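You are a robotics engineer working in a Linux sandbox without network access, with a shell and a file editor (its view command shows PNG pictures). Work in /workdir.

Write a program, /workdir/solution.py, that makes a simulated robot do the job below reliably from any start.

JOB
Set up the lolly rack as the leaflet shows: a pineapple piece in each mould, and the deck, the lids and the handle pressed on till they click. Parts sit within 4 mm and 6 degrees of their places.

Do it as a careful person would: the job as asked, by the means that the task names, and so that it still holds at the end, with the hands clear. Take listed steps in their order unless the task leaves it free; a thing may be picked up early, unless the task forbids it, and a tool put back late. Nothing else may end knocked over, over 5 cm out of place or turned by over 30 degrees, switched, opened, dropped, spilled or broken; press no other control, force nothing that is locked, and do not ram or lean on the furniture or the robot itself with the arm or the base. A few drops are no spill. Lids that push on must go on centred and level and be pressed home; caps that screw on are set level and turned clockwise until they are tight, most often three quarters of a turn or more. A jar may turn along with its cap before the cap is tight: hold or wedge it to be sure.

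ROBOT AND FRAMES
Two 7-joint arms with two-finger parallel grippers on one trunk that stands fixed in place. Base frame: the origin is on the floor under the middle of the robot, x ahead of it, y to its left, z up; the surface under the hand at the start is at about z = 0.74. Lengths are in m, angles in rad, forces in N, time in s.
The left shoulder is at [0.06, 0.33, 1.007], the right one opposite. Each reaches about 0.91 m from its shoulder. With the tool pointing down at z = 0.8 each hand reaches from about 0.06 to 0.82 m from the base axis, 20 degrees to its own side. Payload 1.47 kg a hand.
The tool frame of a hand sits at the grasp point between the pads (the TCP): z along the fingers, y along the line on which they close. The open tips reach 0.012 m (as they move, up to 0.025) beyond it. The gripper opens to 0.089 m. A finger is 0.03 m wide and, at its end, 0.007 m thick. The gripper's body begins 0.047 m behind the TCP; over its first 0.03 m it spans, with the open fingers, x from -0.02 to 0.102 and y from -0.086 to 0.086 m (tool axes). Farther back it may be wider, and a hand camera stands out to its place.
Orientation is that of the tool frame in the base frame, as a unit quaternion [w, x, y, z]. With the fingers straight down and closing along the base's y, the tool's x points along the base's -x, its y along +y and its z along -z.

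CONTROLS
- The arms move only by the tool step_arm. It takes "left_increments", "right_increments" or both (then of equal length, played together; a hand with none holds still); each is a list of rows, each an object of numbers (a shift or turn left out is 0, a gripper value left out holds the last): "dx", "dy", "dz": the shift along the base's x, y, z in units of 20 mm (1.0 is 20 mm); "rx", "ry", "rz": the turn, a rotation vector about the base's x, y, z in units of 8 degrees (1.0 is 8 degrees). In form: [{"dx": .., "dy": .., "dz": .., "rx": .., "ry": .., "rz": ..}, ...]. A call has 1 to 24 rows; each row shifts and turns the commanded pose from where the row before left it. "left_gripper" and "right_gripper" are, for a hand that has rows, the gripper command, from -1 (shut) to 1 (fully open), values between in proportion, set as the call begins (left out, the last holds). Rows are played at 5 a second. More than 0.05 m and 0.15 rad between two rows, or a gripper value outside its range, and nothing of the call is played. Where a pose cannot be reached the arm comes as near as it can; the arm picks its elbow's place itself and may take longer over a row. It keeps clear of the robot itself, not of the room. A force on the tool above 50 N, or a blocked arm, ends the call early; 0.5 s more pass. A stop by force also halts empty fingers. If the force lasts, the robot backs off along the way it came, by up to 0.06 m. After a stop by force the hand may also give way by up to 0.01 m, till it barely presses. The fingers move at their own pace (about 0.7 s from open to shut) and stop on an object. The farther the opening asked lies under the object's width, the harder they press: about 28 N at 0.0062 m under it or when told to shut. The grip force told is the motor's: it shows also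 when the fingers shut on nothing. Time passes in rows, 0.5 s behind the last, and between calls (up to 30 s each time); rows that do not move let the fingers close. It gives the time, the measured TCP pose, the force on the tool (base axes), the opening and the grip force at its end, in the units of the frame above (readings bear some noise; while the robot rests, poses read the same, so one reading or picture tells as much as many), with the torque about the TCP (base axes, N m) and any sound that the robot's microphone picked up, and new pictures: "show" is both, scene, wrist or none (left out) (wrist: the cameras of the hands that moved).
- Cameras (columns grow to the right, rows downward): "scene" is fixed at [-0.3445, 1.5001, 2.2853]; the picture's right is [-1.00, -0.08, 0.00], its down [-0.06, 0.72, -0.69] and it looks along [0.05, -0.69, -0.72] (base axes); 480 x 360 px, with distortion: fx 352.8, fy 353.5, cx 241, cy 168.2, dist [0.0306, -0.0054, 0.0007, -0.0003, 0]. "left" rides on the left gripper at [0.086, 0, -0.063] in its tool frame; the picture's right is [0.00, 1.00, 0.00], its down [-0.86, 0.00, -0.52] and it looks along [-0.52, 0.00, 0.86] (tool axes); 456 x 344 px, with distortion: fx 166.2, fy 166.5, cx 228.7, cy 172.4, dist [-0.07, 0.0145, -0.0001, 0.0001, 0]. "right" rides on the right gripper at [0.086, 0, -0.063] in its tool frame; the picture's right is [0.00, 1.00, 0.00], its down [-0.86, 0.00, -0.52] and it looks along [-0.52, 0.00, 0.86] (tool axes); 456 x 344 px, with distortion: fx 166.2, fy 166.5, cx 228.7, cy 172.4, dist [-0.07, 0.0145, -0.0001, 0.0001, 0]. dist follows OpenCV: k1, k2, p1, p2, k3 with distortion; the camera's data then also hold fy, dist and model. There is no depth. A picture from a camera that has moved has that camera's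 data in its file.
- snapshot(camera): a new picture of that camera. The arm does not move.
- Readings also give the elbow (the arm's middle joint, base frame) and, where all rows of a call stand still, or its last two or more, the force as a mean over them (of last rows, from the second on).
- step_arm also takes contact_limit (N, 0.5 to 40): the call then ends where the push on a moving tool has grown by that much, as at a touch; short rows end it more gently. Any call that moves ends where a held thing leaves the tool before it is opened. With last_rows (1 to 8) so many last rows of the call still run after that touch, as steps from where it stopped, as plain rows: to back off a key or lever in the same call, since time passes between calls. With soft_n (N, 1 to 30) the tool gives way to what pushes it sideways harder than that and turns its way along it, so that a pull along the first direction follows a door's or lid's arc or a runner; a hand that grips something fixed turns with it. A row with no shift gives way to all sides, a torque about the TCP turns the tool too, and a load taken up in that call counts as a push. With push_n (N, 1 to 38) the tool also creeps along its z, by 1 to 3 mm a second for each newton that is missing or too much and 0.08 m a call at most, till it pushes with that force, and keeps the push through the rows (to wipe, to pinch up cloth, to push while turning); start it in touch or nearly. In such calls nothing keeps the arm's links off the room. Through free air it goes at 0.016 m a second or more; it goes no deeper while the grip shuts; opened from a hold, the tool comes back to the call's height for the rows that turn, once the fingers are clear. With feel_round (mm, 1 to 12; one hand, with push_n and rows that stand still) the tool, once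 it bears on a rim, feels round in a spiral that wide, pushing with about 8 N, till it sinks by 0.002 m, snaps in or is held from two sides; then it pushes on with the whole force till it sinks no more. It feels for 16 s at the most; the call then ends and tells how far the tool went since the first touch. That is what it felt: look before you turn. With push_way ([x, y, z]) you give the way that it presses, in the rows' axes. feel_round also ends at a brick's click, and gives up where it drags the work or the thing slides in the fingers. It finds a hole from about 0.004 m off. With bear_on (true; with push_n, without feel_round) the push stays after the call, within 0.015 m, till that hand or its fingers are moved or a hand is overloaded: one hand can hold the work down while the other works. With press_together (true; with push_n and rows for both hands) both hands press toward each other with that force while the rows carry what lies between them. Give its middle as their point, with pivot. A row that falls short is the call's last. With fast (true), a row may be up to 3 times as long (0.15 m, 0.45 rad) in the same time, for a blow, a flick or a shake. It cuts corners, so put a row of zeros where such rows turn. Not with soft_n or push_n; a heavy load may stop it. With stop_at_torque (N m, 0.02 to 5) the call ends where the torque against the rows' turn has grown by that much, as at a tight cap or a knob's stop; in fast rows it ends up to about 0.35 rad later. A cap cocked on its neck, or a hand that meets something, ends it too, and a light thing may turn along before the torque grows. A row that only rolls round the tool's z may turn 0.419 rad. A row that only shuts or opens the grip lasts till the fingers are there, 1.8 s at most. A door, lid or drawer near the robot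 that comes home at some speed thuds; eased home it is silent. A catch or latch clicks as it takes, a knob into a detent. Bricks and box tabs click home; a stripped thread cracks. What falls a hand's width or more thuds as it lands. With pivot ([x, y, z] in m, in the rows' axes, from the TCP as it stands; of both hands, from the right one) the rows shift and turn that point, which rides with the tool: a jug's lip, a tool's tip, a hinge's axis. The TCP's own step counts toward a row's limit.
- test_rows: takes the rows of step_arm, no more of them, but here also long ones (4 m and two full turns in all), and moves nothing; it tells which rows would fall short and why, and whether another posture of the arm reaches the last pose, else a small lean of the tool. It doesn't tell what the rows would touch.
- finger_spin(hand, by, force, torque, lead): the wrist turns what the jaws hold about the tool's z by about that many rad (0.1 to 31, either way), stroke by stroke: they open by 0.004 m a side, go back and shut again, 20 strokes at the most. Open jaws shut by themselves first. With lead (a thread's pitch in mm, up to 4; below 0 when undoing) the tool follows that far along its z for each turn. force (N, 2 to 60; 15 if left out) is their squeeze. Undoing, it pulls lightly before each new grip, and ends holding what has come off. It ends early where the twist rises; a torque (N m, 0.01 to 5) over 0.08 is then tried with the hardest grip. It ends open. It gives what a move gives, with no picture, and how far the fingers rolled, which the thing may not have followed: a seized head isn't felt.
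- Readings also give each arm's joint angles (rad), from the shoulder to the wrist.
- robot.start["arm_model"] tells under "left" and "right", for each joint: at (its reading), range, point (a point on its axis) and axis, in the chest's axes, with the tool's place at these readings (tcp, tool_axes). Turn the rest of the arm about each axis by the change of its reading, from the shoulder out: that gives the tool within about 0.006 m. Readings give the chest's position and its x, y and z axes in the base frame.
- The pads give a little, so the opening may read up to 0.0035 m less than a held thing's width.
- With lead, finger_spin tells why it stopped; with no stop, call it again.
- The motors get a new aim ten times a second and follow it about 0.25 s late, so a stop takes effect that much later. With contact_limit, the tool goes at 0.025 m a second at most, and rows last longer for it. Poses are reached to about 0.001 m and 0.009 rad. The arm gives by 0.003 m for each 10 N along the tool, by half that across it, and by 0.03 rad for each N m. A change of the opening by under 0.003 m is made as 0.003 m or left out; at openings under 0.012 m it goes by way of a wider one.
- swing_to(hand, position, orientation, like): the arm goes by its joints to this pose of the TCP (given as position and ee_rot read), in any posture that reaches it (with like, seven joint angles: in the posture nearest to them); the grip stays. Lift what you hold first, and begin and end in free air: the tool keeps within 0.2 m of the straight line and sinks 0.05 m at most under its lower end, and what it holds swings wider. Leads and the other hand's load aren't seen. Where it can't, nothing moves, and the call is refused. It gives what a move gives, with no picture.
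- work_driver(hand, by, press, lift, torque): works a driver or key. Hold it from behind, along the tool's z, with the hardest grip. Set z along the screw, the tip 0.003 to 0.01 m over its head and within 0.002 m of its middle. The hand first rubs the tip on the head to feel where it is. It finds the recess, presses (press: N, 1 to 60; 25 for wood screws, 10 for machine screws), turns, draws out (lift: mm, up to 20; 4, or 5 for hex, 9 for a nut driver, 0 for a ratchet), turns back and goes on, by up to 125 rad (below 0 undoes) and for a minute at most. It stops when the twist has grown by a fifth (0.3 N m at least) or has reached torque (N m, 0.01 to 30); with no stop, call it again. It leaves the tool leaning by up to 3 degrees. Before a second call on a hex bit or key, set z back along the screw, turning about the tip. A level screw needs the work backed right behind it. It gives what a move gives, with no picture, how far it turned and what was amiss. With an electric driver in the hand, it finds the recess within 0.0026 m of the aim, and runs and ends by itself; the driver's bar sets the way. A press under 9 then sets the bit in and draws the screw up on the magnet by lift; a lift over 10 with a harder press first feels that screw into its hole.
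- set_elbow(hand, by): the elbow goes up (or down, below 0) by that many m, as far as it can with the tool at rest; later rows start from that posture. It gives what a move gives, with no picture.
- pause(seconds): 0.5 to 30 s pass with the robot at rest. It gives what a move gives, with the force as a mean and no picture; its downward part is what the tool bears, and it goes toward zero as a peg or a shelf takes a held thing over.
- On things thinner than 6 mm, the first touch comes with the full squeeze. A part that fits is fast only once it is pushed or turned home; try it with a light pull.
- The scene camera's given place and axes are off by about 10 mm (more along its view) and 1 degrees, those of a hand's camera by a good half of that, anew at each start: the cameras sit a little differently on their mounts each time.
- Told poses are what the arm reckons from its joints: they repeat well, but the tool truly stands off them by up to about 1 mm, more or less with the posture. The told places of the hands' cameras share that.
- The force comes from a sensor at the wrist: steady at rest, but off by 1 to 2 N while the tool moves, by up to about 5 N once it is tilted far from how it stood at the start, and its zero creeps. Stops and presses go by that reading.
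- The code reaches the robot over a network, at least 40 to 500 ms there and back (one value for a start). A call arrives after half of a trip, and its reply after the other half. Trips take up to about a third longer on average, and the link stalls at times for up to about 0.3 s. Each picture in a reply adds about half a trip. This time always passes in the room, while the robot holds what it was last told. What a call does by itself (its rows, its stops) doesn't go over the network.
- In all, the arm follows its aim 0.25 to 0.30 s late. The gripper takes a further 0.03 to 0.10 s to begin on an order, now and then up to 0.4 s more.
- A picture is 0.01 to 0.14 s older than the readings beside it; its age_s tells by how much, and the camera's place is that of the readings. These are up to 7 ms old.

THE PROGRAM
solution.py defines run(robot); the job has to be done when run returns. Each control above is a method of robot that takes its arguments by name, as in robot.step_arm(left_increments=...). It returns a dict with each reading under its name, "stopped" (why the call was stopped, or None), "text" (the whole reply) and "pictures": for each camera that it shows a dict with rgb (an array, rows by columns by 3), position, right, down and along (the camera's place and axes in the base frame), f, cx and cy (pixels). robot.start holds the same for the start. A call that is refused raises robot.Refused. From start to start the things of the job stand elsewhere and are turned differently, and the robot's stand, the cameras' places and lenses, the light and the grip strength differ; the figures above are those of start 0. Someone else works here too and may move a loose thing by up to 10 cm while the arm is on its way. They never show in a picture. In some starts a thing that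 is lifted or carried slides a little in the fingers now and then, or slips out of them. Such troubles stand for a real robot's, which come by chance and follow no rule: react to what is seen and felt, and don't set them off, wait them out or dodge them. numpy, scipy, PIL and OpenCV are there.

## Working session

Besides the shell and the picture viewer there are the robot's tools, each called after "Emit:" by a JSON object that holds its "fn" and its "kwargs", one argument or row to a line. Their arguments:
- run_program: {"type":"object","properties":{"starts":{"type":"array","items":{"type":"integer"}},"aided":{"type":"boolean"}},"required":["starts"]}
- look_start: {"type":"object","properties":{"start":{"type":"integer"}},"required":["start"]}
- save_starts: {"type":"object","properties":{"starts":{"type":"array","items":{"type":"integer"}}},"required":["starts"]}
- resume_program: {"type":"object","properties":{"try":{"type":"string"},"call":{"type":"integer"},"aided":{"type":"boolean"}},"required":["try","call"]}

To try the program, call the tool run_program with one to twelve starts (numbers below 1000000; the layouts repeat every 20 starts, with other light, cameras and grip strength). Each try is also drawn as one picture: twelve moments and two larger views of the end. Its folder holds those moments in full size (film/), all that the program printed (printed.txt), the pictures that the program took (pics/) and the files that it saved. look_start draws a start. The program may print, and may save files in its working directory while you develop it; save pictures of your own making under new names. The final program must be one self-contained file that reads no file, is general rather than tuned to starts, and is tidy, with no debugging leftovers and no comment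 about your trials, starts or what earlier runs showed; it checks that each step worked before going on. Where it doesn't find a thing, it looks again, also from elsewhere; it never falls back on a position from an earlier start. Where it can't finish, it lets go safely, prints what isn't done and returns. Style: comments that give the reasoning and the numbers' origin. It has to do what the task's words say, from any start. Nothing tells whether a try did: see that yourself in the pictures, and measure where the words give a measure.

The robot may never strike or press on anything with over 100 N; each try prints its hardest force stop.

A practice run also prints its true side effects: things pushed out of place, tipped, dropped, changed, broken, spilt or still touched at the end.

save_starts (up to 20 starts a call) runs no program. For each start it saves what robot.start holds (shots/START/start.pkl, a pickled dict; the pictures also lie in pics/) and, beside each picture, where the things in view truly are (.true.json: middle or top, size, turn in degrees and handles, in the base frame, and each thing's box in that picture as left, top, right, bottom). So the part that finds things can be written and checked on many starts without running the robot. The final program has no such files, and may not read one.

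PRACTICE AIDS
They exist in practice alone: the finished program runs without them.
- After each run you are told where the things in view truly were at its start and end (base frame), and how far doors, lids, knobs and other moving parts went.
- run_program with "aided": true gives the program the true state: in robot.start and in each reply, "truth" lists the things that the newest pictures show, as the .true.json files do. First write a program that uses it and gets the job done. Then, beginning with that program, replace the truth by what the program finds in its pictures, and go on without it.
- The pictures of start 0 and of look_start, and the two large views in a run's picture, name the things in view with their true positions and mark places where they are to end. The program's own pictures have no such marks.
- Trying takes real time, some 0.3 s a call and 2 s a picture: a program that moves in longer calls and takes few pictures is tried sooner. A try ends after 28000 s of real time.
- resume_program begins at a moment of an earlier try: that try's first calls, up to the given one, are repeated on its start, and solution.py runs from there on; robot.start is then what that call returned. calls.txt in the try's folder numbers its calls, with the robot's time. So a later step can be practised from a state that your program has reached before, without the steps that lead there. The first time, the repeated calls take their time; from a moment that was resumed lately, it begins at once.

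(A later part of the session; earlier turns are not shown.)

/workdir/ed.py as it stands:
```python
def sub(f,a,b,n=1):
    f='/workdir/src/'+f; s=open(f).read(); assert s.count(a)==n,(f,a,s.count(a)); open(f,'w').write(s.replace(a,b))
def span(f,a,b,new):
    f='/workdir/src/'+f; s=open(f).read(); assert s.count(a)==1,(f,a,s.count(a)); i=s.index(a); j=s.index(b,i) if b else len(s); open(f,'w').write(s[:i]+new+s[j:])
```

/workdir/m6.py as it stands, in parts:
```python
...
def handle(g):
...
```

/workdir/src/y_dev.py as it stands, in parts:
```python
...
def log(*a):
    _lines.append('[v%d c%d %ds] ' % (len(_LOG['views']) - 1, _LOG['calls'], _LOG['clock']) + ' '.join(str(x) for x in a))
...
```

Emit:
{"fn": "run_program", "kwargs": {
  "starts": [0,1,3,4,5,7,9,10,11,12,13,15]
}}

```text
start 0: the program ran to its end; ended at 1569 s after 898 calls; force stops 0; side effects: set handle is still touched; picture: runs/017_start0/film.png
truly, at the start (base frame, m): lolly rack base middle [0.547, 0.223, 0.772], turned -88.0 degrees; tall lolly mould middle [0.637, 0.594, 0.786], turned -90.0 degrees; pineapple piece middle [0.367, 0.257, 0.752], turned -89.0 degrees; tall lolly mould middle [0.637, 0.512, 0.786], turned -90.0 degrees; pineapple piece middle [0.367, 0.195, 0.752], turned 97.0 degrees; tall lolly mould middle [0.696, 0.548, 0.782], turned 56.0 degrees; pineapple piece middle [0.368, 0.14, 0.752], turned -98.0 degrees; tall lolly mould middle [0.577, 0.594, 0.786], turned -90.0 degrees; pineapple piece middle [0.409, 0.259, 0.752], turned 98.0 degrees; tall lolly mould middle [0.577, 0.512, 0.786], turned -90.0 degrees; pineapple piece middle [0.409, 0.195, 0.752], turned -91.0 degrees; tall lolly mould middle [0.577, 0.43, 0.786], turned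 -90.0 degrees; pineapple piece middle [0.41, 0.139, 0.752], turned 86.0 degrees; rack deck middle [0.479, 0.512, 0.754], turned -90.0 degrees; stick lid middle [0.57, -0.007, 0.792], turned -85.0 degrees; stick lid middle [0.537, -0.146, 0.763], turned -152.0 degrees
truly, at the end (base frame, m): lolly rack base middle [0.544, 0.224, 0.772], turned -88.0 degrees; rack deck middle [0.544, 0.224, 0.806], turned -88.0 degrees; stick lid middle [0.577, 0.294, 0.824], turned -88.0 degrees; stick lid middle [0.505, 0.291, 0.824], turned 93.0 degrees; carrying handle middle [0.331, 0.477, 1.027], turned 90.0 degrees; mould tray middle [0.539, 0.512, 0.749], turned -90.0 degrees
1568 s, 18 notes; last: Not in place: 1 x handle.

start 1: the program ran to its end; ended at 2815 s after 1709 calls; force stops 0; side effects: none; picture: runs/017_start1/film.png
truly, at the start (base frame, m): lolly rack base middle [0.662, 0.159, 0.772], turned -93.0 degrees; tall lolly mould middle [0.738, 0.532, 0.786], turned -90.0 degrees; pineapple piece middle [0.493, 0.213, 0.752], turned -92.0 degrees; tall lolly mould middle [0.738, 0.45, 0.786], turned -90.0 degrees; pineapple piece middle [0.491, 0.15, 0.752], turned 94.0 degrees; tall lolly mould middle [0.847, 0.468, 0.782], turned 5.0 degrees; pineapple piece middle [0.489, 0.095, 0.752], turned -101.0 degrees; tall lolly mould middle [0.678, 0.532, 0.786], turned -90.0 degrees; pineapple piece middle [0.535, 0.212, 0.752], turned 95.0 degrees; tall lolly mould middle [0.678, 0.45, 0.786], turned -90.0 degrees; pineapple piece middle [0.533, 0.149, 0.752], turned -93.0 degrees; tall lolly mould middle [0.678, 0.368, 0.786], turned -90.0 degrees; pineapple piece middle [0.531, 0.093, 0.752], turned 83.0 degrees; rack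 deck middle [0.58, 0.45, 0.754], turned -90.0 degrees; stick lid middle [0.667, -0.063, 0.792], turned -91.0 degrees; stick lid middle [0.442, -0.161, 0.755], turned 4.0 degrees
truly, at the end (base frame, m): lolly rack base middle [0.661, 0.16, 0.772], turned -93.0 degrees; tall lolly mould middle [0.701, 0.226, 0.788], turned -93.0 degrees; tall lolly mould middle [0.693, 0.089, 0.788], turned -93.0 degrees; tall lolly mould middle [0.628, 0.23, 0.788], turned -93.0 degrees; tall lolly mould middle [0.625, 0.162, 0.788], turned -93.0 degrees; tall lolly mould middle [0.622, 0.093, 0.788], turned -93.0 degrees; tall lolly mould middle [0.697, 0.158, 0.788], turned 87.0 degrees; rack deck middle [0.661, 0.16, 0.806], turned -93.0 degrees; stick lid middle [0.622, 0.093, 0.824], turned -93.0 degrees; stick lid middle [0.701, 0.226, 0.824], turned -93.0 degrees; stick lid middle [0.789, -0.167, 0.768], turned -126.0 degrees; stick lid middle [0.628, 0.23, 0.824], turned -93.0 degrees; stick lid middle [0.625, 0.162, 0.824], turned -94.0 degrees; stick lid middle [0.616, -0.225, 0.768], turned -117.0 degrees; carrying handle middle [0.745, -0.146, 0.795], turned -91.0 degrees
2814 s, 24 notes; last: Not in place: 2 x lid, 1 x handle.

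start 3: the program ran to its end; ended at 983 s after 615 calls; force stops 0; side effects: set lid2 is still touched; picture: runs/017_start3/film.png
truly, at the start (base frame, m): lolly rack base middle [0.546, 0.034, 0.772], turned -92.0 degrees; tall lolly mould middle [0.638, 0.432, 0.786], turned -90.0 degrees; pineapple piece middle [0.383, 0.089, 0.752], turned -101.0 degrees; tall lolly mould middle [0.638, 0.35, 0.786], turned -90.0 degrees; pineapple piece middle [0.371, 0.028, 0.752], turned 85.0 degrees; tall lolly mould middle [0.701, 0.311, 0.782], turned 102.0 degrees; pineapple piece middle [0.36, -0.026, 0.752], turned -110.0 degrees; tall lolly mould middle [0.578, 0.432, 0.786], turned -90.0 degrees; pineapple piece middle [0.424, 0.082, 0.752], turned 86.0 degrees; tall lolly mould middle [0.578, 0.35, 0.786], turned -90.0 degrees; pineapple piece middle [0.412, 0.02, 0.752], turned -103.0 degrees; tall lolly mould middle [0.578, 0.268, 0.786], turned -90.0 degrees; pineapple piece middle [0.401, -0.035, 0.752], turned 74.0 degrees; rack deck middle [0.48, 0.35, 0.754], turned -90.0 degrees; stick lid middle [0.56, -0.168, 0.792], turned -90.0 degrees; stick lid middle [0.385, -0.397, 0.761], turned -107.0 degrees
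truly, at the end (base frame, m): lolly rack base middle [0.545, 0.035, 0.772], turned -92.0 degrees; tall lolly mould middle [0.511, 0.105, 0.788], turned -92.0 degrees; pineapple piece middle [0.579, 0.034, 0.762], turned 107.0 degrees; tall lolly mould middle [0.509, 0.036, 0.788], turned -92.0 degrees; pineapple piece middle [0.509, 0.04, 0.758], turned 99.0 degrees; tall lolly mould middle [0.583, 0.103, 0.788], turned 88.0 degrees; pineapple piece middle [0.581, 0.108, 0.762], turned -49.0 degrees; tall lolly mould middle [0.581, 0.035, 0.788], turned -92.0 degrees; tall lolly mould middle [0.579, -0.034, 0.788], turned -92.0 degrees; tall lolly mould middle [0.507, -0.032, 0.788], turned -92.0 degrees; pineapple piece middle [0.511, 0.094, 0.762], turned 126.0 degrees; rack deck middle [0.545, 0.035, 0.806], turned -92.0 degrees; stick lid middle [0.579, -0.034, 0.824], turned -92.0 degrees; stick lid middle [0.581, 0.035, 0.824], turned -92.0 degrees; stick lid middle [0.33, -0.483, 1.031], turned 0.0 degrees; stick lid middle [0.509, 0.036, 0.824], turned -92.0 degrees
982 s, 17 notes; last: Not in place: 1 x lid, 1 x handle.

start 4: the program ran to its end; ended at 1073 s after 650 calls; force stops 0; side effects: set handle is still touched; picture: runs/017_start4/film.png
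truly, at the start (base frame, m): lolly rack base middle [0.647, 0.127, 0.772], turned -90.0 degrees; tall lolly mould middle [0.738, 0.482, 0.786], turned -90.0 degrees; pineapple piece middle [0.472, 0.14, 0.752], turned -93.0 degrees; tall lolly mould middle [0.738, 0.4, 0.786], turned -90.0 degrees; pineapple piece middle [0.468, 0.077, 0.752], turned 93.0 degrees; tall lolly mould middle [0.88, 0.397, 0.782], turned 16.0 degrees; pineapple piece middle [0.465, 0.022, 0.752], turned -102.0 degrees; tall lolly mould middle [0.678, 0.482, 0.786], turned -90.0 degrees; pineapple piece middle [0.514, 0.138, 0.752], turned 94.0 degrees; tall lolly mould middle [0.678, 0.4, 0.786], turned -90.0 degrees; pineapple piece middle [0.51, 0.075, 0.752], turned -95.0 degrees; tall lolly mould middle [0.678, 0.318, 0.786], turned -90.0 degrees; pineapple piece middle [0.507, 0.019, 0.752], turned 82.0 degrees; rack deck middle [0.58, 0.4, 0.754], turned -90.0 degrees; stick lid middle [0.666, -0.112, 0.792], turned -89.0 degrees; stick lid middle [0.667, -0.194, 0.792], turned -89.0 degrees
truly, at the end (base frame, m): lolly rack base middle [0.647, 0.127, 0.772], turned -90.0 degrees; tall lolly mould middle [0.682, 0.196, 0.788], turned -90.0 degrees; pineapple piece middle [0.61, 0.131, 0.762], turned 117.0 degrees; tall lolly mould middle [0.683, 0.06, 0.788], turned -90.0 degrees; pineapple piece middle [0.681, 0.195, 0.762], turned 126.0 degrees; tall lolly mould middle [0.61, 0.127, 0.788], turned -90.0 degrees; tall lolly mould middle [0.61, 0.059, 0.788], turned -90.0 degrees; tall lolly mould middle [0.682, 0.128, 0.788], turned -90.0 degrees; pineapple piece middle [0.61, 0.059, 0.758], turned -96.0 degrees; rack deck middle [0.647, 0.127, 0.806], turned -90.0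 degrees; stick lid middle [0.61, 0.127, 0.824], turned -89.0 degrees; stick lid middle [0.61, 0.195, 0.824], turned -89.0 degrees; stick lid middle [0.61, 0.059, 0.824], turned -90.0 degrees; stick lid middle [0.682, 0.196, 0.824], turned -89.0 degrees; stick lid middle [0.682, 0.128, 0.824], turned -90.0 degrees; stick lid middle [0.683, 0.06, 0.824], turned 91.0 degrees
1073 s, 16 notes; last: Not in place: 1 x handle.

start 5: the program ran to its end; ended at 916 s after 569 calls; force stops 0; side effects: set lid2 is still touched; picture: runs/017_start5/film.png
truly, at the start (base frame, m): lolly rack base middle [0.589, 0.225, 0.772], turned -87.0 degrees; tall lolly mould middle [0.691, 0.613, 0.786], turned -88.0 degrees; pineapple piece middle [0.41, 0.273, 0.752], turned -90.0 degrees; tall lolly mould middle [0.693, 0.531, 0.786], turned -88.0 degrees; pineapple piece middle [0.411, 0.21, 0.752], turned 96.0 degrees; tall lolly mould middle [0.845, 0.558, 0.782], turned -128.0 degrees; pineapple piece middle [0.411, 0.155, 0.752], turned -99.0 degrees; tall lolly mould middle [0.631, 0.611, 0.786], turned -88.0 degrees; pineapple piece middle [0.452, 0.274, 0.752], turned 98.0 degrees; tall lolly mould middle [0.633, 0.53, 0.786], turned -88.0 degrees; pineapple piece middle [0.453, 0.21, 0.752], turned -91.0 degrees; tall lolly mould middle [0.636, 0.448, 0.786], turned -88.0 degrees; pineapple piece middle [0.453, 0.155, 0.752], turned 86.0 degrees; rack deck middle [0.535, 0.527, 0.754], turned -88.0 degrees; stick lid middle [0.61, 0.032, 0.792], turned -90.0 degrees; stick lid middle [0.542, -0.042, 0.791], turned 67.0 degrees
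truly, at the end (base frame, m): lolly rack base middle [0.587, 0.228, 0.772], turned -88.0 degrees; tall lolly mould middle [0.554, 0.159, 0.788], turned -88.0 degrees; pineapple piece middle [0.625, 0.17, 0.762], turned 123.0 degrees; tall lolly mould middle [0.551, 0.228, 0.788], turned -88.0 degrees; pineapple piece middle [0.621, 0.287, 0.762], turned 126.0 degrees; tall lolly mould middle [0.549, 0.295, 0.788], turned 92.0 degrees; pineapple piece middle [0.553, 0.149, 0.762], turned 110.0 degrees; tall lolly mould middle [0.623, 0.23, 0.788], turned -88.0 degrees; pineapple piece middle [0.624, 0.235, 0.758], turned -102.0 degrees; tall lolly mould middle [0.625, 0.161, 0.788], turned -88.0 degrees; pineapple piece middle [0.554, 0.225, 0.758], turned 93.0 degrees; pineapple piece middle [0.548, 0.289, 0.758], turned -74.0 degrees; rack deck middle [0.587, 0.228, 0.806], turned -88.0 degrees; stick lid middle [0.62, 0.298, 0.824], turned -88.0 degrees; stick lid middle [0.625, 0.161, 0.824], turned 93.0 degrees; stick lid middle [0.33, -0.476, 1.03], turned -1.0 degrees
915 s, 16 notes; last: Not in place: 2 x lid, 1 x handle.

start 7: the program ran to its end; ended at 2510 s after 1300 calls; force stops 0; side effects: none; picture: runs/017_start7/film.png
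truly, at the start (base frame, m): lolly rack base middle [0.551, 0.2, 0.772], turned -88.0 degrees; tall lolly mould middle [0.638, 0.582, 0.786], turned -90.0 degrees; pineapple piece middle [0.381, 0.266, 0.752], turned -90.0 degrees; tall lolly mould middle [0.638, 0.5, 0.786], turned -90.0 degrees; pineapple piece middle [0.381, 0.203, 0.752], turned 96.0 degrees; tall lolly mould middle [0.776, 0.47, 0.782], turned -119.0 degrees; pineapple piece middle [0.381, 0.148, 0.752], turned -99.0 degrees; tall lolly mould middle [0.578, 0.582, 0.786], turned -90.0 degrees; pineapple piece middle [0.423, 0.267, 0.752], turned 97.0 degrees; tall lolly mould middle [0.578, 0.5, 0.786], turned -90.0 degrees; pineapple piece middle [0.423, 0.203, 0.752], turned -91.0 degrees; tall lolly mould middle [0.578, 0.418, 0.786], turned -90.0 degrees; pineapple piece middle [0.423, 0.147, 0.752], turned 85.0 degrees; rack deck middle [0.48, 0.5, 0.754], turned -90.0 degrees; stick lid middle [0.568, -0.003, 0.792], turned -90.0 degrees; stick lid middle [0.521, -0.155, 0.765], turned -152.0 degrees
truly, at the end (base frame, m): lolly rack base middle [0.581, 0.201, 0.772], turned -87.0 degrees; tall lolly mould middle [0.542, 0.268, 0.788], turned -87.0 degrees; pineapple piece middle [0.547, 0.125, 0.758], turned 90.0 degrees; tall lolly mould middle [0.549, 0.132, 0.788], turned -87.0 degrees; pineapple piece middle [0.543, 0.203, 0.758], turned 84.0 degrees; tall lolly mould middle [0.62, 0.136, 0.788], turned -87.0 degrees; tall lolly mould middle [0.545, 0.199, 0.788], turned -87.0 degrees; pineapple piece middle [0.62, 0.136, 0.762], turned 129.0 degrees; rack deck middle [0.581, 0.201, 0.806], turned -87.0 degrees; stick lid middle [0.549, 0.132, 0.824], turned -88.0 degrees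; stick lid middle [0.6, -0.198, 0.763], turned 135.0 degrees; stick lid middle [0.542, 0.268, 0.824], turned 93.0 degrees; stick lid middle [0.62, 0.136, 0.824], turned 93.0 degrees; carrying handle middle [0.648, -0.085, 0.795], turned -90.0 degrees; mould tray middle [0.54, 0.5, 0.749], turned -90.0 degrees
2509 s, 22 notes; last: Not in place: 1 x lid, 1 x handle.

start 9: the program ran to its end; ended at 1796 s after 989 calls; force stops 0; side effects: set handle is still touched; picture: runs/017_start9/film.png
truly, at the start (base frame, m): lolly rack base middle [0.606, 0.212, 0.772], turned -89.0 degrees; tall lolly mould middle [0.688, 0.582, 0.786], turned -90.0 degrees; pineapple piece middle [0.444, 0.261, 0.752], turned -92.0 degrees; tall lolly mould middle [0.688, 0.5, 0.786], turned -90.0 degrees; pineapple piece middle [0.442, 0.198, 0.752], turned 94.0 degrees; tall lolly mould middle [0.784, 0.511, 0.782], turned 90.0 degrees; pineapple piece middle [0.44, 0.143, 0.752], turned -101.0 degrees; tall lolly mould middle [0.628, 0.582, 0.786], turned -90.0 degrees; pineapple piece middle [0.486, 0.26, 0.752], turned 95.0 degrees; tall lolly mould middle [0.628, 0.5, 0.786], turned -90.0 degrees; pineapple piece middle [0.484, 0.197, 0.752], turned -93.0 degrees; tall lolly mould middle [0.844, 0.552, 0.782], turned 119.0 degrees; pineapple piece middle [0.482, 0.141, 0.752], turned 83.0 degrees; rack deck middle [0.53, 0.5, 0.754], turned -90.0 degrees; stick lid middle [0.621, -0.042, 0.792], turned -85.0 degrees; stick lid middle [0.579, -0.146, 0.759], turned 33.0 degrees
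truly, at the end (base frame, m): lolly rack base middle [0.605, 0.213, 0.772], turned -89.0 degrees; tall lolly mould middle [0.57, 0.144, 0.788], turned -89.0 degrees; tall lolly mould middle [0.568, 0.28, 0.788], turned -89.0 degrees; pineapple piece middle [0.64, 0.146, 0.758], turned -79.0 degrees; tall lolly mould middle [0.642, 0.146, 0.788], turned 91.0 degrees; pineapple piece middle [0.642, 0.288, 0.762], turned -66.0 degrees; tall lolly mould middle [0.641, 0.214, 0.788], turned -89.0 degrees; pineapple piece middle [0.639, 0.213, 0.758], turned -77.0 degrees; tall lolly mould middle [0.569, 0.212, 0.788], turned -89.0 degrees; tall lolly mould middle [0.64, 0.281, 0.788], turned 91.0 degrees; pineapple piece middle [0.571, 0.216, 0.758], turned 103.0 degrees; rack deck middle [0.605, 0.213, 0.806], turned -89.0 degrees; stick lid middle [0.641, 0.214, 0.824], turned -89.0 degrees; stick lid middle [0.569, 0.212, 0.824], turned -89.0 degrees; stick lid middle [0.57, 0.144, 0.824], turned 92.0 degrees; stick lid middle [0.64, 0.281, 0.824], turned -89.0 degrees
1795 s, 25 notes; last: Not in place: 1 x handle.

start 10: the program ran to its end; ended at 740 s after 471 calls; force stops 0; side effects: set deck is still touched; picture: runs/017_start10/film.png
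truly, at the start (base frame, m): lolly rack base middle [0.658, 0.14, 0.772], turned -90.0 degrees; tall lolly mould middle [0.738, 0.532, 0.786], turned -90.0 degrees; pineapple piece middle [0.476, 0.196, 0.752], turned -82.0 degrees; tall lolly mould middle [0.738, 0.45, 0.786], turned -90.0 degrees; pineapple piece middle [0.485, 0.134, 0.752], turned 104.0 degrees; tall lolly mould middle [0.88, 0.443, 0.782], turned 76.0 degrees; pineapple piece middle [0.493, 0.08, 0.752], turned -91.0 degrees; tall lolly mould middle [0.678, 0.532, 0.786], turned -90.0 degrees; pineapple piece middle [0.518, 0.203, 0.752], turned 105.0 degrees; tall lolly mould middle [0.678, 0.45, 0.786], turned -90.0 degrees; pineapple piece middle [0.527, 0.14, 0.752], turned -83.0 degrees; tall lolly mould middle [0.808, 0.463, 0.782], turned -10.0 degrees; pineapple piece middle [0.535, 0.085, 0.752], turned 93.0 degrees; rack deck middle [0.58, 0.45, 0.754], turned -90.0 degrees; stick lid middle [0.67, -0.059, 0.792], turned -88.0 degrees; stick lid middle [0.626, -0.139, 0.774], turned -78.0 degrees
truly, at the end (base frame, m): lolly rack base middle [0.658, 0.14, 0.772], turned -90.0 degrees; tall lolly mould middle [0.738, 0.532, 0.786], turned -90.0 degrees; tall lolly mould middle [0.738, 0.45, 0.786], turned -90.0 degrees; tall lolly mould middle [0.88, 0.443, 0.782], turned 76.0 degrees; tall lolly mould middle [0.678, 0.532, 0.786], turned -90.0 degrees; tall lolly mould middle [0.678, 0.45, 0.786], turned -90.0 degrees; pineapple piece middle [0.527, 0.14, 0.752], turned -83.0 degrees; tall lolly mould middle [0.808, 0.463, 0.782], turned -10.0 degrees; pineapple piece middle [0.535, 0.085, 0.752], turned 93.0 degrees; rack deck middle [0.331, 0.5, 1.06], turned 90.0 degrees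; stick lid middle [0.484, -0.282, 0.759], turned 82.0 degrees; carrying handle middle [0.753, -0.137, 0.795], turned -88.0 degrees
740 s, 15 notes; last: Not in place: 1 x deck, 6 x mould, 6 x pineapple piece, 6 x lid, 1 x handle.

start 11: the program ran to its end; ended at 1133 s after 734 calls; force stops 0; side effects: set handle is still touched; picture: runs/017_start11/film.png
truly, at the start (base frame, m): lolly rack base middle [0.512, 0.201, 0.772], turned -92.0 degrees; tall lolly mould middle [0.588, 0.582, 0.786], turned -90.0 degrees; pineapple piece middle [0.342, 0.263, 0.752], turned -88.0 degrees; tall lolly mould middle [0.588, 0.5, 0.786], turned -90.0 degrees; pineapple piece middle [0.344, 0.2, 0.752], turned 98.0 degrees; tall lolly mould middle [0.684, 0.509, 0.782], turned -112.0 degrees; pineapple piece middle [0.346, 0.145, 0.752], turned -97.0 degrees; tall lolly mould middle [0.528, 0.582, 0.786], turned -90.0 degrees; pineapple piece middle [0.384, 0.265, 0.752], turned 99.0 degrees; tall lolly mould middle [0.528, 0.5, 0.786], turned -90.0 degrees; pineapple piece middle [0.386, 0.202, 0.752], turned -89.0 degrees; tall lolly mould middle [0.528, 0.418, 0.786], turned -90.0 degrees; pineapple piece middle [0.388, 0.146, 0.752], turned 87.0 degrees; rack deck middle [0.43, 0.5, 0.754], turned -90.0 degrees; stick lid middle [0.51, -0.018, 0.792], turned -90.0 degrees; stick lid middle [0.51, -0.1, 0.792], turned -90.0 degrees
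truly, at the end (base frame, m): lolly rack base middle [0.51, 0.202, 0.772], turned -92.0 degrees; rack deck middle [0.51, 0.202, 0.806], turned -92.0 degrees; stick lid middle [0.546, 0.201, 0.824], turned -92.0 degrees; stick lid middle [0.548, 0.269, 0.824], turned -92.0 degrees; stick lid middle [0.543, 0.134, 0.824], turned -92.0 degrees; stick lid middle [0.476, 0.271, 0.824], turned -92.0 degrees; carrying handle middle [0.33, 0.485, 1.022], turned 90.0 degrees; mould tray middle [0.49, 0.5, 0.749], turned -90.0 degrees
1133 s, 17 notes; last: Not in place: 1 x handle.

start 12: the program ran to its end; ended at 1609 s after 1026 calls; force stops 0; side effects: none; picture: runs/017_start12/film.png
truly, at the start (base frame, m): lolly rack base middle [0.543, 0.253, 0.772], turned -100.0 degrees; tall lolly mould middle [0.638, 0.632, 0.786], turned -90.0 degrees; pineapple piece middle [0.368, 0.329, 0.752], turned -92.0 degrees; tall lolly mould middle [0.638, 0.55, 0.786], turned -90.0 degrees; pineapple piece middle [0.367, 0.267, 0.752], turned 95.0 degrees; tall lolly mould middle [0.638, 0.468, 0.786], turned -90.0 degrees; pineapple piece middle [0.365, 0.212, 0.752], turned -101.0 degrees; tall lolly mould middle [0.578, 0.632, 0.786], turned -90.0 degrees; pineapple piece middle [0.41, 0.329, 0.752], turned 96.0 degrees; tall lolly mould middle [0.578, 0.55, 0.786], turned -90.0 degrees; pineapple piece middle [0.409, 0.265, 0.752], turned -93.0 degrees; tall lolly mould middle [0.794, 0.666, 0.782], turned 73.0 degrees; pineapple piece middle [0.407, 0.21, 0.752], turned 84.0 degrees; rack deck middle [0.48, 0.55, 0.754], turned -90.0 degrees; stick lid middle [0.571, 0.038, 0.792], turned -92.0 degrees; stick lid middle [0.568, -0.044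, 0.792], turned -92.0 degrees
truly, at the end (base frame, m): lolly rack base middle [0.541, 0.254, 0.772], turned -100.0 degrees; tall lolly mould middle [0.588, 0.315, 0.788], turned -99.0 degrees; pineapple piece middle [0.579, 0.256, 0.762], turned 101.0 degrees; tall lolly mould middle [0.506, 0.26, 0.788], turned -99.0 degrees; pineapple piece middle [0.506, 0.253, 0.758], turned 75.0 degrees; tall lolly mould middle [0.576, 0.249, 0.788], turned -100.0 degrees; tall lolly mould middle [0.517, 0.328, 0.788], turned -100.0 degrees; tall lolly mould middle [0.495, 0.192, 0.788], turned -99.0 degrees; tall lolly mould middle [0.565, 0.182, 0.788], turned 80.0 degrees; rack deck middle [0.541, 0.254, 0.806], turned -100.0 degrees; stick lid middle [0.576, 0.249, 0.824], turned -100.0 degrees; stick lid middle [0.565, 0.182, 0.824], turned -99.0 degrees; stick lid middle [0.495, 0.192, 0.824], turned -99.0 degrees; stick lid middle [0.588, 0.315, 0.824], turned -99.0 degrees; stick lid middle [0.517, 0.328, 0.824], turned -100.0 degrees; stick lid middle [0.506, 0.26, 0.824], turned 81.0 degrees
1609 s, 15 notes; last: Not in place: 1 x handle.

start 13: the program ran to its end; ended at 1171 s after 653 calls; force stops 0; side effects: set handle is still touched; picture: runs/017_start13/film.png
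truly, at the start (base frame, m): lolly rack base middle [0.512, 0.149, 0.772], turned -92.0 degrees; tall lolly mould middle [0.591, 0.535, 0.786], turned -90.0 degrees; pineapple piece middle [0.321, 0.239, 0.752], turned -85.0 degrees; tall lolly mould middle [0.59, 0.453, 0.786], turned -90.0 degrees; pineapple piece middle [0.327, 0.177, 0.752], turned 101.0 degrees; tall lolly mould middle [0.59, 0.371, 0.786], turned -90.0 degrees; pineapple piece middle [0.332, 0.122, 0.752], turned -94.0 degrees; tall lolly mould middle [0.531, 0.536, 0.786], turned -90.0 degrees; pineapple piece middle [0.363, 0.244, 0.752], turned 102.0 degrees; tall lolly mould middle [0.53, 0.454, 0.786], turned -90.0 degrees; pineapple piece middle [0.368, 0.18, 0.752], turned -86.0 degrees; tall lolly mould middle [0.685, 0.464, 0.782], turned -172.0 degrees; pineapple piece middle [0.373, 0.125, 0.752], turned 90.0 degrees; rack deck middle [0.432, 0.454, 0.754], turned -90.0 degrees; stick lid middle [0.522, -0.063, 0.792], turned -89.0 degrees; stick lid middle [0.314, -0.154, 0.761], turned 150.0 degrees
truly, at the end (base frame, m): lolly rack base middle [0.511, 0.149, 0.772], turned -92.0 degrees; rack deck middle [0.511, 0.149, 0.806], turned -92.0 degrees; stick lid middle [0.474, 0.151, 0.824], turned 87.0 degrees; carrying handle middle [0.33, -0.515, 1.021], turned -90.0 degrees; mould tray middle [0.492, 0.454, 0.749], turned -90.0 degrees
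1170 s, 15 notes; last: Not in place: 1 x handle.

start 15: the program ran to its end; ended at 1014 s after 625 calls; force stops 0; side effects: set handle is still touched; picture: runs/017_start15/film.png
truly, at the start (base frame, m): lolly rack base middle [0.559, 0.1, 0.772], turned -97.0 degrees; tall lolly mould middle [0.638, 0.482, 0.786], turned -90.0 degrees; pineapple piece middle [0.381, 0.134, 0.752], turned -87.0 degrees; tall lolly mould middle [0.638, 0.4, 0.786], turned -90.0 degrees; pineapple piece middle [0.384, 0.071, 0.752], turned 99.0 degrees; tall lolly mould middle [0.703, 0.426, 0.782], turned -130.0 degrees; pineapple piece middle [0.386, 0.016, 0.752], turned -96.0 degrees; tall lolly mould middle [0.578, 0.482, 0.786], turned -90.0 degrees; pineapple piece middle [0.423, 0.136, 0.752], turned 100.0 degrees; tall lolly mould middle [0.578, 0.4, 0.786], turned -90.0 degrees; pineapple piece middle [0.426, 0.073, 0.752], turned -89.0 degrees; tall lolly mould middle [0.578, 0.318, 0.786], turned -90.0 degrees; pineapple piece middle [0.428, 0.017, 0.752], turned 88.0 degrees; rack deck middle [0.48, 0.4, 0.754], turned -90.0 degrees; stick lid middle [0.568, -0.135, 0.792], turned -88.0 degrees; stick lid middle [0.571, -0.217, 0.792], turned -88.0 degrees
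truly, at the end (base frame, m): lolly rack base middle [0.558, 0.101, 0.772], turned -97.0 degrees; tall lolly mould middle [0.531, 0.172, 0.788], turned -98.0 degrees; pineapple piece middle [0.532, 0.18, 0.762], turned 116.0 degrees; tall lolly mould middle [0.522, 0.105, 0.788], turned -97.0 degrees; pineapple piece middle [0.597, 0.102, 0.764], turned -95.0 degrees; tall lolly mould middle [0.514, 0.037, 0.788], turned -97.0 degrees; tall lolly mould middle [0.594, 0.096, 0.788], turned -97.0 degrees; tall lolly mould middle [0.602, 0.164, 0.788], turned -97.0 degrees; pineapple piece middle [0.522, 0.098, 0.758], turned -93.0 degrees; tall lolly mould middle [0.585, 0.028, 0.788], turned -97.0 degrees; pineapple piece middle [0.514, 0.031, 0.758], turned -93.0 degrees; rack deck middle [0.558, 0.101, 0.806], turned -97.0 degrees; stick lid middle [0.531, 0.172, 0.824], turned -97.0 degrees; stick lid middle [0.585, 0.028, 0.824], turned 83.0 degrees; stick lid middle [0.522, 0.105, 0.824], turned 83.0 degrees; stick lid middle [0.602, 0.164, 0.824], turned -97.0 degrees
1013 s, 16 notes; last: Not in place: 1 x handle.
```

```bash
cd /workdir
cat > tr.sh <<'E'
#!/bin/bash
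# tr.sh NNN [starts] : list the troubles of a batch
n=$1; shift
for d in $( [ $# -gt 0 ] && for s in "$@"; do echo runs/${n}_start$s; done || ls -dv runs/${n}_start* ); do echo "== $d"; grep "PRINT" $d/log.txt | sed 's/\[v[0-9]* //; s/ [0-9]*s\] PRINT//; s/starting over: //' | cut -c1-150 | awk '{k=$0; sub(/^[^ ]* /,"",k); if(k==p){c++}else{if(c>1)printf(" x%d",c); if(NR>1)printf("\n"); printf("  %s",$0); c=1}; p=k} END{if(c>1)printf(" x%d",c); printf("\n")}'; done
E
chmod +x tr.sh; ./tr.sh 017
```

```text
== runs/017_start0
  c245 the deck caught on an edge
  c481 the pineapple piece is not where it was
  c845 the lid caught on an edge
  c895 the left hand finds no free way x13
  c895 Given up: the handle could not be put in.
  c898 Not in place: 1 x handle.
== runs/017_start1
  c287 the rack was not where it had been x8
  c876 no lid is to be had x14
  c1707 Given up: the lid could not be put in.
  c1709 Not in place: 2 x lid, 1 x handle.
== runs/017_start3
  c511 the right hand finds no free way x3
  c613 the hands find no way to pass the lid on x12
  c613 Given up: the lid could not be put in.
  c615 Not in place: 1 x lid, 1 x handle.
== runs/017_start4
  c602 the lid met nothing
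  c647 the right hand finds no free way x13
  c647 Given up: the handle could not be put in.
  c650 Not in place: 1 x handle.
== runs/017_start5
  c498 the left hand finds no free way
  c567 the hands find no way to pass the lid on x13
  c567 Given up: the lid could not be put in.
  c569 Not in place: 2 x lid, 1 x handle.
== runs/017_start7
  c217 the mould slipped from the left hand
  c290 the rack was not where it had been
  c582 the lid does not show in the right hand x4
  c748 no lid is to be had x14
  c1298 Given up: the lid could not be put in.
  c1300 Not in place: 1 x lid, 1 x handle.
== runs/017_start9
  c110 the deck slipped from the left hand
  c175 the rack was not where it had been x8
  c369 the deck slipped from the left hand
  c987 the right hand finds no free way x13
  c987 Given up: the handle could not be put in.
  c989 Not in place: 1 x handle.
== runs/017_start10
  c143 the rack was not where it had been x13
  c468 Given up: the deck could not be put in.
  c471 Not in place: 1 x deck, 6 x mould, 6 x pineapple piece, 6 x lid, 1 x handle.
== runs/017_start11
  c485 the rack was not where it had been x2
  c731 the left hand finds no free way x13
  c731 Given up: the handle could not be put in.
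  c734 Not in place: 1 x handle.
== runs/017_start12
  c715 the rack was not where it had been x12
  c1024 the handle slipped from the left hand
  c1024 Given up: the handle could not be put in.
  c1026 Not in place: 1 x handle.
== runs/017_start13
  c651 the right hand finds no free way x13
  c651 Given up: the handle could not be put in.
  c653 Not in place: 1 x handle.
== runs/017_start15
  c576 the left hand did not get there: stopped in row 15 (left hand): the force on the tool changed by as much as was asked; the commanded pose now lie
  c622 the right hand finds no free way x13
  c622 Given up: the handle could not be put in.
  c625 Not in place: 1 x handle.
```

```bash
cd /workdir && cat > lg.sh <<'E'
#!/bin/bash
# lg.sh RUN from to [width] : log lines between two call numbers
awk -v a=$2 -v b=$3 '{c=$2; sub(/^c/,"",c); if($1 ~ /^\[v/ && c+0>=a && c+0<=b) print}' runs/$1/log.txt | grep -v "'press'\]" | sed 's/ [0-9]*s\] */] /; s/ hand would fall short//; s/ (1 is at the shoulder)//; s/another posture of the arm reaches the last pose/alt/; s/row [0-9, ]* (row/(row/' | cut -c1-${4:-170}
E
chmod +x lg.sh; ./lg.sh 017_start9 100 215; echo; ./lg.sh 017_start9 355 410
```

```text
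[v25 c100] fit#14 measure_rack base (606.4 213.2 740.5 y-89.1 t0.2) [-0.0, -0.8, -0.4, 0.1, 0.1, -0.1] 0.92 299
[v25 c100] take left (529.8 500.5 745.2 y-89.9 t0.2) g0 cost 0.0 tilt 0 out [ 0.  0. 40.]
[v26 c105] fit#15 take deck (529.4 500.5 745.0 y-89.9 t0.1) [0.0, -0.4, -0.2, 0.0, 0.0, 0.0] 0.92 118
[v26 c109] ['take', 'pinch'] left [529.8, 500.8, 775.1] F [1.2, -0.5, -0.1] [0.16, 0.15, 0.03] gap 0.0079 28.4  
[v26 c110] ['take'] left [529.9, 500.6, 805.7] F [0.8, -0.3, -0.1] [0.04, 0.11, 0.0] gap 0.0 22.5 stopped in row 7 (left hand): the held t 
[v26 c110] PRINT starting over: the deck slipped from the left hand
[v26 c110] advance deck open 1 known 0  CHECKPOINT 110
[v30 c124] fit#16 spot_upright deck (529.8 500.3 745.2 y-89.9 t0.0) [0.4, -0.0, 1.2, -0.0, -0.0, 0.1] 0.97 713
[v30 c124] fit#17 spot_upright deck (529.9 432.3 745.5 y-89.9 t0.0) [-3.6, 0.0, 1.5, -0.0, -0.0, 0.1] 0.64 410
[v30 c124] fit#18 spot_upright deck (529.8 568.1 745.5 y-89.9 t0.1) [4.5, -0.1, 1.5, -0.1, 0.0, 0.1] 0.62 485
[v30 c124] fit#19 spot_upright deck (530.2 354.9 744.9 y-89.8 t0.1) [1.7, -3.7, 0.9, 0.0, 0.1, 0.2] 0.33 136
[v30 c124] fit#20 spot_upright deck (529.6 636.1 745.4 y-89.9 t0.1) [4.5, -0.3, 1.4, -0.1, 0.1, 0.1] 0.37 259
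[v30 c124] fit#21 spot_upright deck (518.9 360.2 745.0 y-97.5 t0.0) [-0.1, 5.1, 1.0, 0.0, 0.0, -1.5] 0.20 91
[v30 c124] fit#28 spot_upright deck (457.9 500.2 745.5 y-89.9 t0.1) [0.5, -8.0, 1.5, 0.1, -0.0, 0.1] 0.40 271
[v34 c141] fit#32 measure_rack base (606.4 212.9 740.2 y-89.1 t0.1) [0.3, 0.0, -0.3, 0.1, -0.0, -0.0] 0.91 294
[v34 c141] take left (529.8 500.3 745.2 y-89.9 t0.0) g0 cost 0.5 tilt 0 out [ 0.  0. 40.]
[v35 c145] fit#33 take deck (529.9 500.1 745.0 y-90.0 t0.1) [0.2, 0.1, -0.2, 0.0, -0.0, -0.1] 0.90 115
[v35 c150] ['take', 'pinch'] left [529.6, 500.1, 775.5] F [0.9, -0.4, -0.1] [0.1, 0.14, 0.0] gap 0.0079 28.1  
[v35 c151] advance deck open 1 known 0  CHECKPOINT 151
[v35 c151] put left (606.5 212.9 796.2 y-89.1 t0.1) tilt 0
[v36 c157] fit#34 check_rack base (606.4 214.0 740.2 y-89.0 t0.1) [-1.1, 0.0, 0.0, -0.0, -0.0, 0.1] 0.80 16
[v40 c175] fit#35 measure_rack base (606.9 213.2 740.6 y-89.0 t0.2) [-0.3, 0.5, 0.4, -0.0, 0.1, 0.1] 0.89 367
[v40 c175] PRINT starting over: the rack was not where it had been
[v40 c175] advance deck open 1 known 0  CHECKPOINT 175
[v40 c175] put left (607.1 213.1 796.6 y-89.0 t0.2) tilt 0
[v41 c185] fit#36 check_rack base (606.9 214.3 740.6 y-89.2 t0.2) [-1.1, -0.0, 0.0, -0.0, -0.0, -0.2] 0.94 16
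[v45 c202] fit#37 measure_rack base (606.9 213.2 740.6 y-89.1 t0.2) [0.0, -0.0, 0.1, -0.0, -0.0, -0.0] 0.91 377
[v45 c202] PRINT starting over: the rack was not where it had been
[v45 c202] advance deck open 1 known 0  CHECKPOINT 202
[v45 c202] put left (607.0 213.0 796.6 y-89.1 t0.2) tilt 0
[v46 c214] fit#38 check_rack base (607.0 214.3 740.7 y-89.2 t0.2) [-1.2, 0.2, 0.0, 0.0, -0.0, -0.1] 0.90 18

[v75 c363] fit#49 measure_rack base (606.7 213.0 740.9 y-89.1 t0.2) [-0.0, -0.2, 0.0, -0.0, -0.0, -0.0] 0.88 362
[v75 c363] PRINT starting over: the rack was not where it had been
[v75 c363] advance deck open 1 known 0  CHECKPOINT 363
[v75 c363] put left (606.9 213.0 796.9 y-89.1 t0.2) tilt 0
[v75 c369] ['put', 'travel'] left [605.3, 214.4, 873.9] F [1.0, -0.5, 0.6] [0.08, 0.11, 0.02] gap 0.0 21.6 stopped in row 14 (left hand): the held  
[v75 c369] PRINT starting over: the deck slipped from the left hand
[v75 c369] advance deck open 1 known 0  CHECKPOINT 369
[v82 c393] fit#55 spot_tumbled deck (571.0 242.1 783.0 y92.9 t15.0) [-0.0, -0.1, 0.0, 0.1, 0.0, 0.0] 0.92 458
[v86 c407] fit#56 measure_rack base (606.4 213.4 740.6 y-89.1 t0.3) [-0.4, -0.4, -0.3, -0.0, 0.1, -0.0] 0.95 227
[v86 c407] take left (571.0 242.1 783.0 y92.9 t15.0) g0 cost 0.5 tilt 14 out [ 0.  0. 40.]
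```

```bash
cd /workdir && ./lg.sh 017_start7 205 300; echo; ./lg.sh 017_start12 680 745;  ./lg.sh 017_start12 1000 1030
```

```text
[v42 c207] fit#43 take mould (578.5 581.8 829.8 y-89.9 t0.1) [0.2, 0.3, -0.2, -0.0, 0.0, -0.1] 1.00 42
[v42 c210] ['take', 'pinch'] left [578.6, 581.4, 841.0] F [0.1, -0.1, -0.2] [0.0, 0.0, 0.0] gap 0.0316 28.0  
[v42 c211] advance mould open 3 known 2  CHECKPOINT 211
[v42 c211] put left (587.2 201.5 832.0 y-87.7 t0.2) tilt 0
[v43 c214] fit#44 check_rack deck (551.4 200.1 796.8 y-87.7 t0.2) [-0.1, 0.1, -0.1, 0.0, -0.0, 0.1] 0.50 107
[v43 c217] PRINT starting over: the mould slipped from the left hand
[v43 c217] advance mould open 3 known 2  CHECKPOINT 217
[v47 c230] fit#45 spot_upright mould (584.6 269.3 831.5 y-87.5 t0.1) [1.0, -1.0, 4.5, -0.0, -0.1, -3.5] 1.00 164
[v47 c230] fit#46 spot_upright mould (587.6 201.8 831.6 y-87.5 t0.1) [0.6, 0.0, 4.6, -0.0, -0.0, -3.5] 1.00 168
[v47 c230] fit#47 spot_upright mould (518.5 130.5 831.6 y-87.7 t0.1) [0.0, 1.0, 4.6, 0.1, 0.1, -3.7] 0.97 162
[v47 c230] fit#48 spot_upright mould (512.4 266.5 831.5 y-87.5 t0.1) [0.0, 0.9, 4.5, 0.0, -0.1, -3.5] 0.93 157
[v47 c230] fit#49 spot_upright mould (720.8 280.4 828.2 y-115.2 t0.0) [-2.3, 0.1, 1.2, -0.0, -0.0, 4.8] 0.42 21
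[v47 c230] fit#51 spot_upright mould (702.5 287.2 829.1 y-172.9 t0.0) [-0.7, 1.4, 2.1, 0.0, -0.0, -4.9] 0.40 17
[v47 c230] fit#52 spot_upright mould (585.3 253.5 831.6 y-87.6 t0.0) [-3.2, 1.4, 4.6, -0.0, 0.0, 8.4] 0.54 91
[v47 c230] fit#53 spot_upright mould (754.5 285.9 827.7 y-118.9 t0.0) [0.0, 1.1, 0.7, -0.0, -0.0, 1.1] 0.36 10
[v47 c230] fit#54 spot_upright mould (706.3 260.8 829.4 y-161.3 t0.0) [3.0, -1.4, 2.4, -0.0, 0.0, 0.7] 0.24 18
[v47 c230] fit#56 spot_upright mould (586.9 217.7 831.6 y-87.2 t0.0) [4.9, 0.8, 4.6, -0.0, -0.0, -3.2] 0.53 89
[v47 c230] fit#57 spot_upright mould (729.7 303.5 827.3 y-107.0 t0.0) [0.9, 0.4, 0.3, 0.0, 0.0, -5.0] 0.33 14
[v47 c230] fit#58 spot_upright mould (686.5 269.6 824.7 y-122.9 t0.0) [0.2, 1.3, -2.3, -0.0, 0.0, -2.9] 0.27 24
[v47 c230] fit#59 spot_upright mould (511.6 284.9 831.7 y-87.1 t0.0) [1.8, 1.9, 4.7, 0.0, -0.0, -3.1] 0.35 57
[v47 c230] take left (578.3 499.6 829.9 y-89.9 t0.1) g0 cost 0.0 tilt 0 out [  0.   0. 100.]
[v48 c234] fit#61 take mould (578.2 499.8 829.7 y-89.9 t0.1) [-0.1, -0.1, -0.1, -0.0, 0.0, -0.0] 1.00 42
[v48 c237] ['take', 'pinch'] left [578.2, 499.9, 840.4] F [0.1, -0.2, -0.2] [0.02, 0.0, -0.01] gap 0.0316 28.1  
[v48 c238] advance mould open 3 known 2  CHECKPOINT 238
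[v48 c238] put left (590.1 133.8 832.1 y-87.7 t0.2) tilt 0
[v49 c241] fit#62 check_rack deck (551.4 199.8 796.7 y-87.8 t0.2) [0.3, 0.1, -0.1, -0.0, -0.0, -0.1] 0.50 92
[v49 c245] probe (590.1 133.2 827.8 y-88.1 t0.2) lag [-0.0, 0.5, 0.4, 0.0, 0.2, -0.3] 
[v49 c245] let_go (590.1 133.2 827.8 y-88.1 t0.2)
[v50 c248] fit#63 sits mould (590.1 132.8 831.6 y-87.9 t0.1) [0.6, 0.0, -0.4, -0.1, 0.3, -0.1] 1.00 42
[v50 c248] advance mould open 2 known 2  CHECKPOINT 248
[v50 c248] take left (587.6 201.8 831.6 y-87.5 t0.1) g0 cost 0.5 tilt 0 out [57. -0. 82.]
[v51 c252] fit#64 take mould (587.6 201.8 831.4 y-87.5 t0.0) [-0.0, -0.1, -0.2, 0.0, 0.0, 0.0] 1.00 42
[v51 c255] ['take', 'pinch'] left [588.1, 201.5, 842.9] F [0.0, -0.1, -0.4] [-0.01, 0.01, 0.0] gap 0.0316 27.8  
[v51 c256] advance mould open 2 known 1  CHECKPOINT 256
[v51 c256] put left (587.4 201.3 831.8 y-87.8 t0.2) tilt 0
[v52 c259] fit#65 check_rack deck (550.1 199.6 796.7 y-87.2 t0.2) [0.1, -1.3, -0.0, 0.0, 0.0, 0.6] 0.04 9
[v56 c278] fit#66 measure_rack deck (550.1 199.5 796.8 y-88.1 t0.1) [0.3, -1.4, 0.1, 0.0, 0.0, -0.3] 0.04 35
[v60 c290] fit#67 measure_rack deck (581.3 200.6 796.4 y-87.6 t0.1) [0.2, -1.1, -0.4, 0.1, 0.1, 2.4] 0.78 655
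[v60 c290] PRINT starting over: the rack was not where it had been
[v60 c290] advance mould open 2 known 1  CHECKPOINT 290
[v60 c290] put left (617.3 202.1 831.4 y92.4 t0.1) tilt 0
[v61 c297] fit#68 check_rack deck (582.4 201.4 796.3 y-87.3 t0.1) [-0.7, 1.1, -0.1, 0.0, 0.0, 0.2] 0.48 106
[v61 c300] probe (617.9 203.5 831.0 y92.6 t0.2) lag [0.0, 0.0, -1.5, 0.1, -0.1, -0.1] stop
[v61 c300] let_go (617.9 203.5 831.0 y92.6 t0.2)

[v124 c684] fit#141 measure_rack deck (540.7 254.8 795.9 y-99.5 t0.0) [-0.1, -0.1, -0.3, 0.1, -0.0, 0.2] 0.83 273
[v124 c684] take left (647.9 -47.0 744.3 y-91.9 t0.2) g0 cost 0.4 tilt 29 out [ 0.  0. 45.]
[v125 c688] fit#142 take handle (646.4 -47.0 744.3 y-92.3 t0.2) [0.0, -1.5, -0.0, 0.0, 0.0, -0.5] 1.00 73
[v125 c693] ['take', 'pinch'] left [647.3, -39.0, 853.0] F [-1.1, 0.6, 0.3] [-0.05, -0.11, 0.1] gap 0.0161 28.0  
[v125 c694] advance handle open 1 known 0  CHECKPOINT 694
[v125 c694] put left (540.7 254.8 798.9 y-99.5 t0.0) tilt 30
[v126 c697] fit#143 check_rack deck (540.9 254.8 795.9 y-99.5 t0.0) [0.0, 0.2, 0.0, 0.0, 0.0, -0.0] 0.50 2
[v130 c715] fit#144 measure_rack deck (541.8 253.1 795.6 y-99.4 t0.1) [1.5, 1.3, -0.2, 0.0, 0.1, 0.0] 0.80 254
[v130 c715] PRINT starting over: the rack was not where it had been
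[v130 c715] advance handle open 1 known 0  CHECKPOINT 715
[v130 c715] put left (541.8 253.1 798.6 y80.6 t0.1) tilt 30
[v131 c721] fit#145 check_rack deck (540.6 253.3 795.7 y-99.6 t0.1) [-0.0, -1.2, 0.0, -0.0, -0.0, -0.2] 0.50 2
[v134 c735] test: right: (row 23: joint 2, 7 at its end; short by 0.001 m and 0.14 rad; alt)
[v134 c736] test: right: (row 21: joint 1, 7 at its end; short by 0.001 m and 0.07 rad; alt)
[v134 c737] test: right: (row 24: joint 1 at its end; short by 0.041 m and 0.0 rad; alt)
[v134 c738] test: right: (row 24: joint 1 at its end; short by 0.043 m and 0.0 rad; alt)
[v135 c743] fit#146 measure_rack deck (541.6 253.3 795.5 y-99.4 t0.2) [-0.2, -0.2, -0.2, 0.0, 0.1, 0.1] 0.81 232
[v135 c743] PRINT starting over: the rack was not where it had been
[v135 c743] advance handle open 1 known 0  CHECKPOINT 743
[v135 c743] put left (541.6 253.3 798.5 y80.6 t0.2) tilt 30
[v184 c1011] test: right: (row 23: joint 2, 7 at its end; short by 0.001 m and 0.14 rad; alt)
[v184 c1012] test: right: (row 21: joint 1, 7 at its end; short by 0.002 m and 0.07 rad; alt)
[v184 c1013] test: right: (row 24: joint 1 at its end; short by 0.042 m and 0.0 rad; alt)
[v184 c1014] test: right: (row 24: joint 1 at its end; short by 0.045 m and 0.0 rad; alt)
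[v185 c1019] fit#166 measure_rack deck (541.4 253.3 795.4 y-99.4 t0.2) [-0.0, -0.1, -0.0, 0.0, 0.0, 0.0] 0.86 250
[v185 c1019] PRINT starting over: the rack was not where it had been
[v185 c1019] advance handle open 1 known 0  CHECKPOINT 1019
[v185 c1019] put left (541.4 253.3 798.4 y80.6 t0.2) tilt 30
[v185 c1024] ['put', 'travel'] left [477.6, 321.0, 1028.6] F [-1.3, 1.1, -1.1] [-0.07, -0.24, -0.08] gap 0.0 22.9 stopped in row 10 (left hand): the held  thud
[v185 c1024] PRINT starting over: the handle slipped from the left hand
[v185 c1024] PRINT Given up: the handle could not be put in.
[v185 c1026] PRINT Not in place: 1 x handle.
[v185 c1026] real 1622 cpu 42
```

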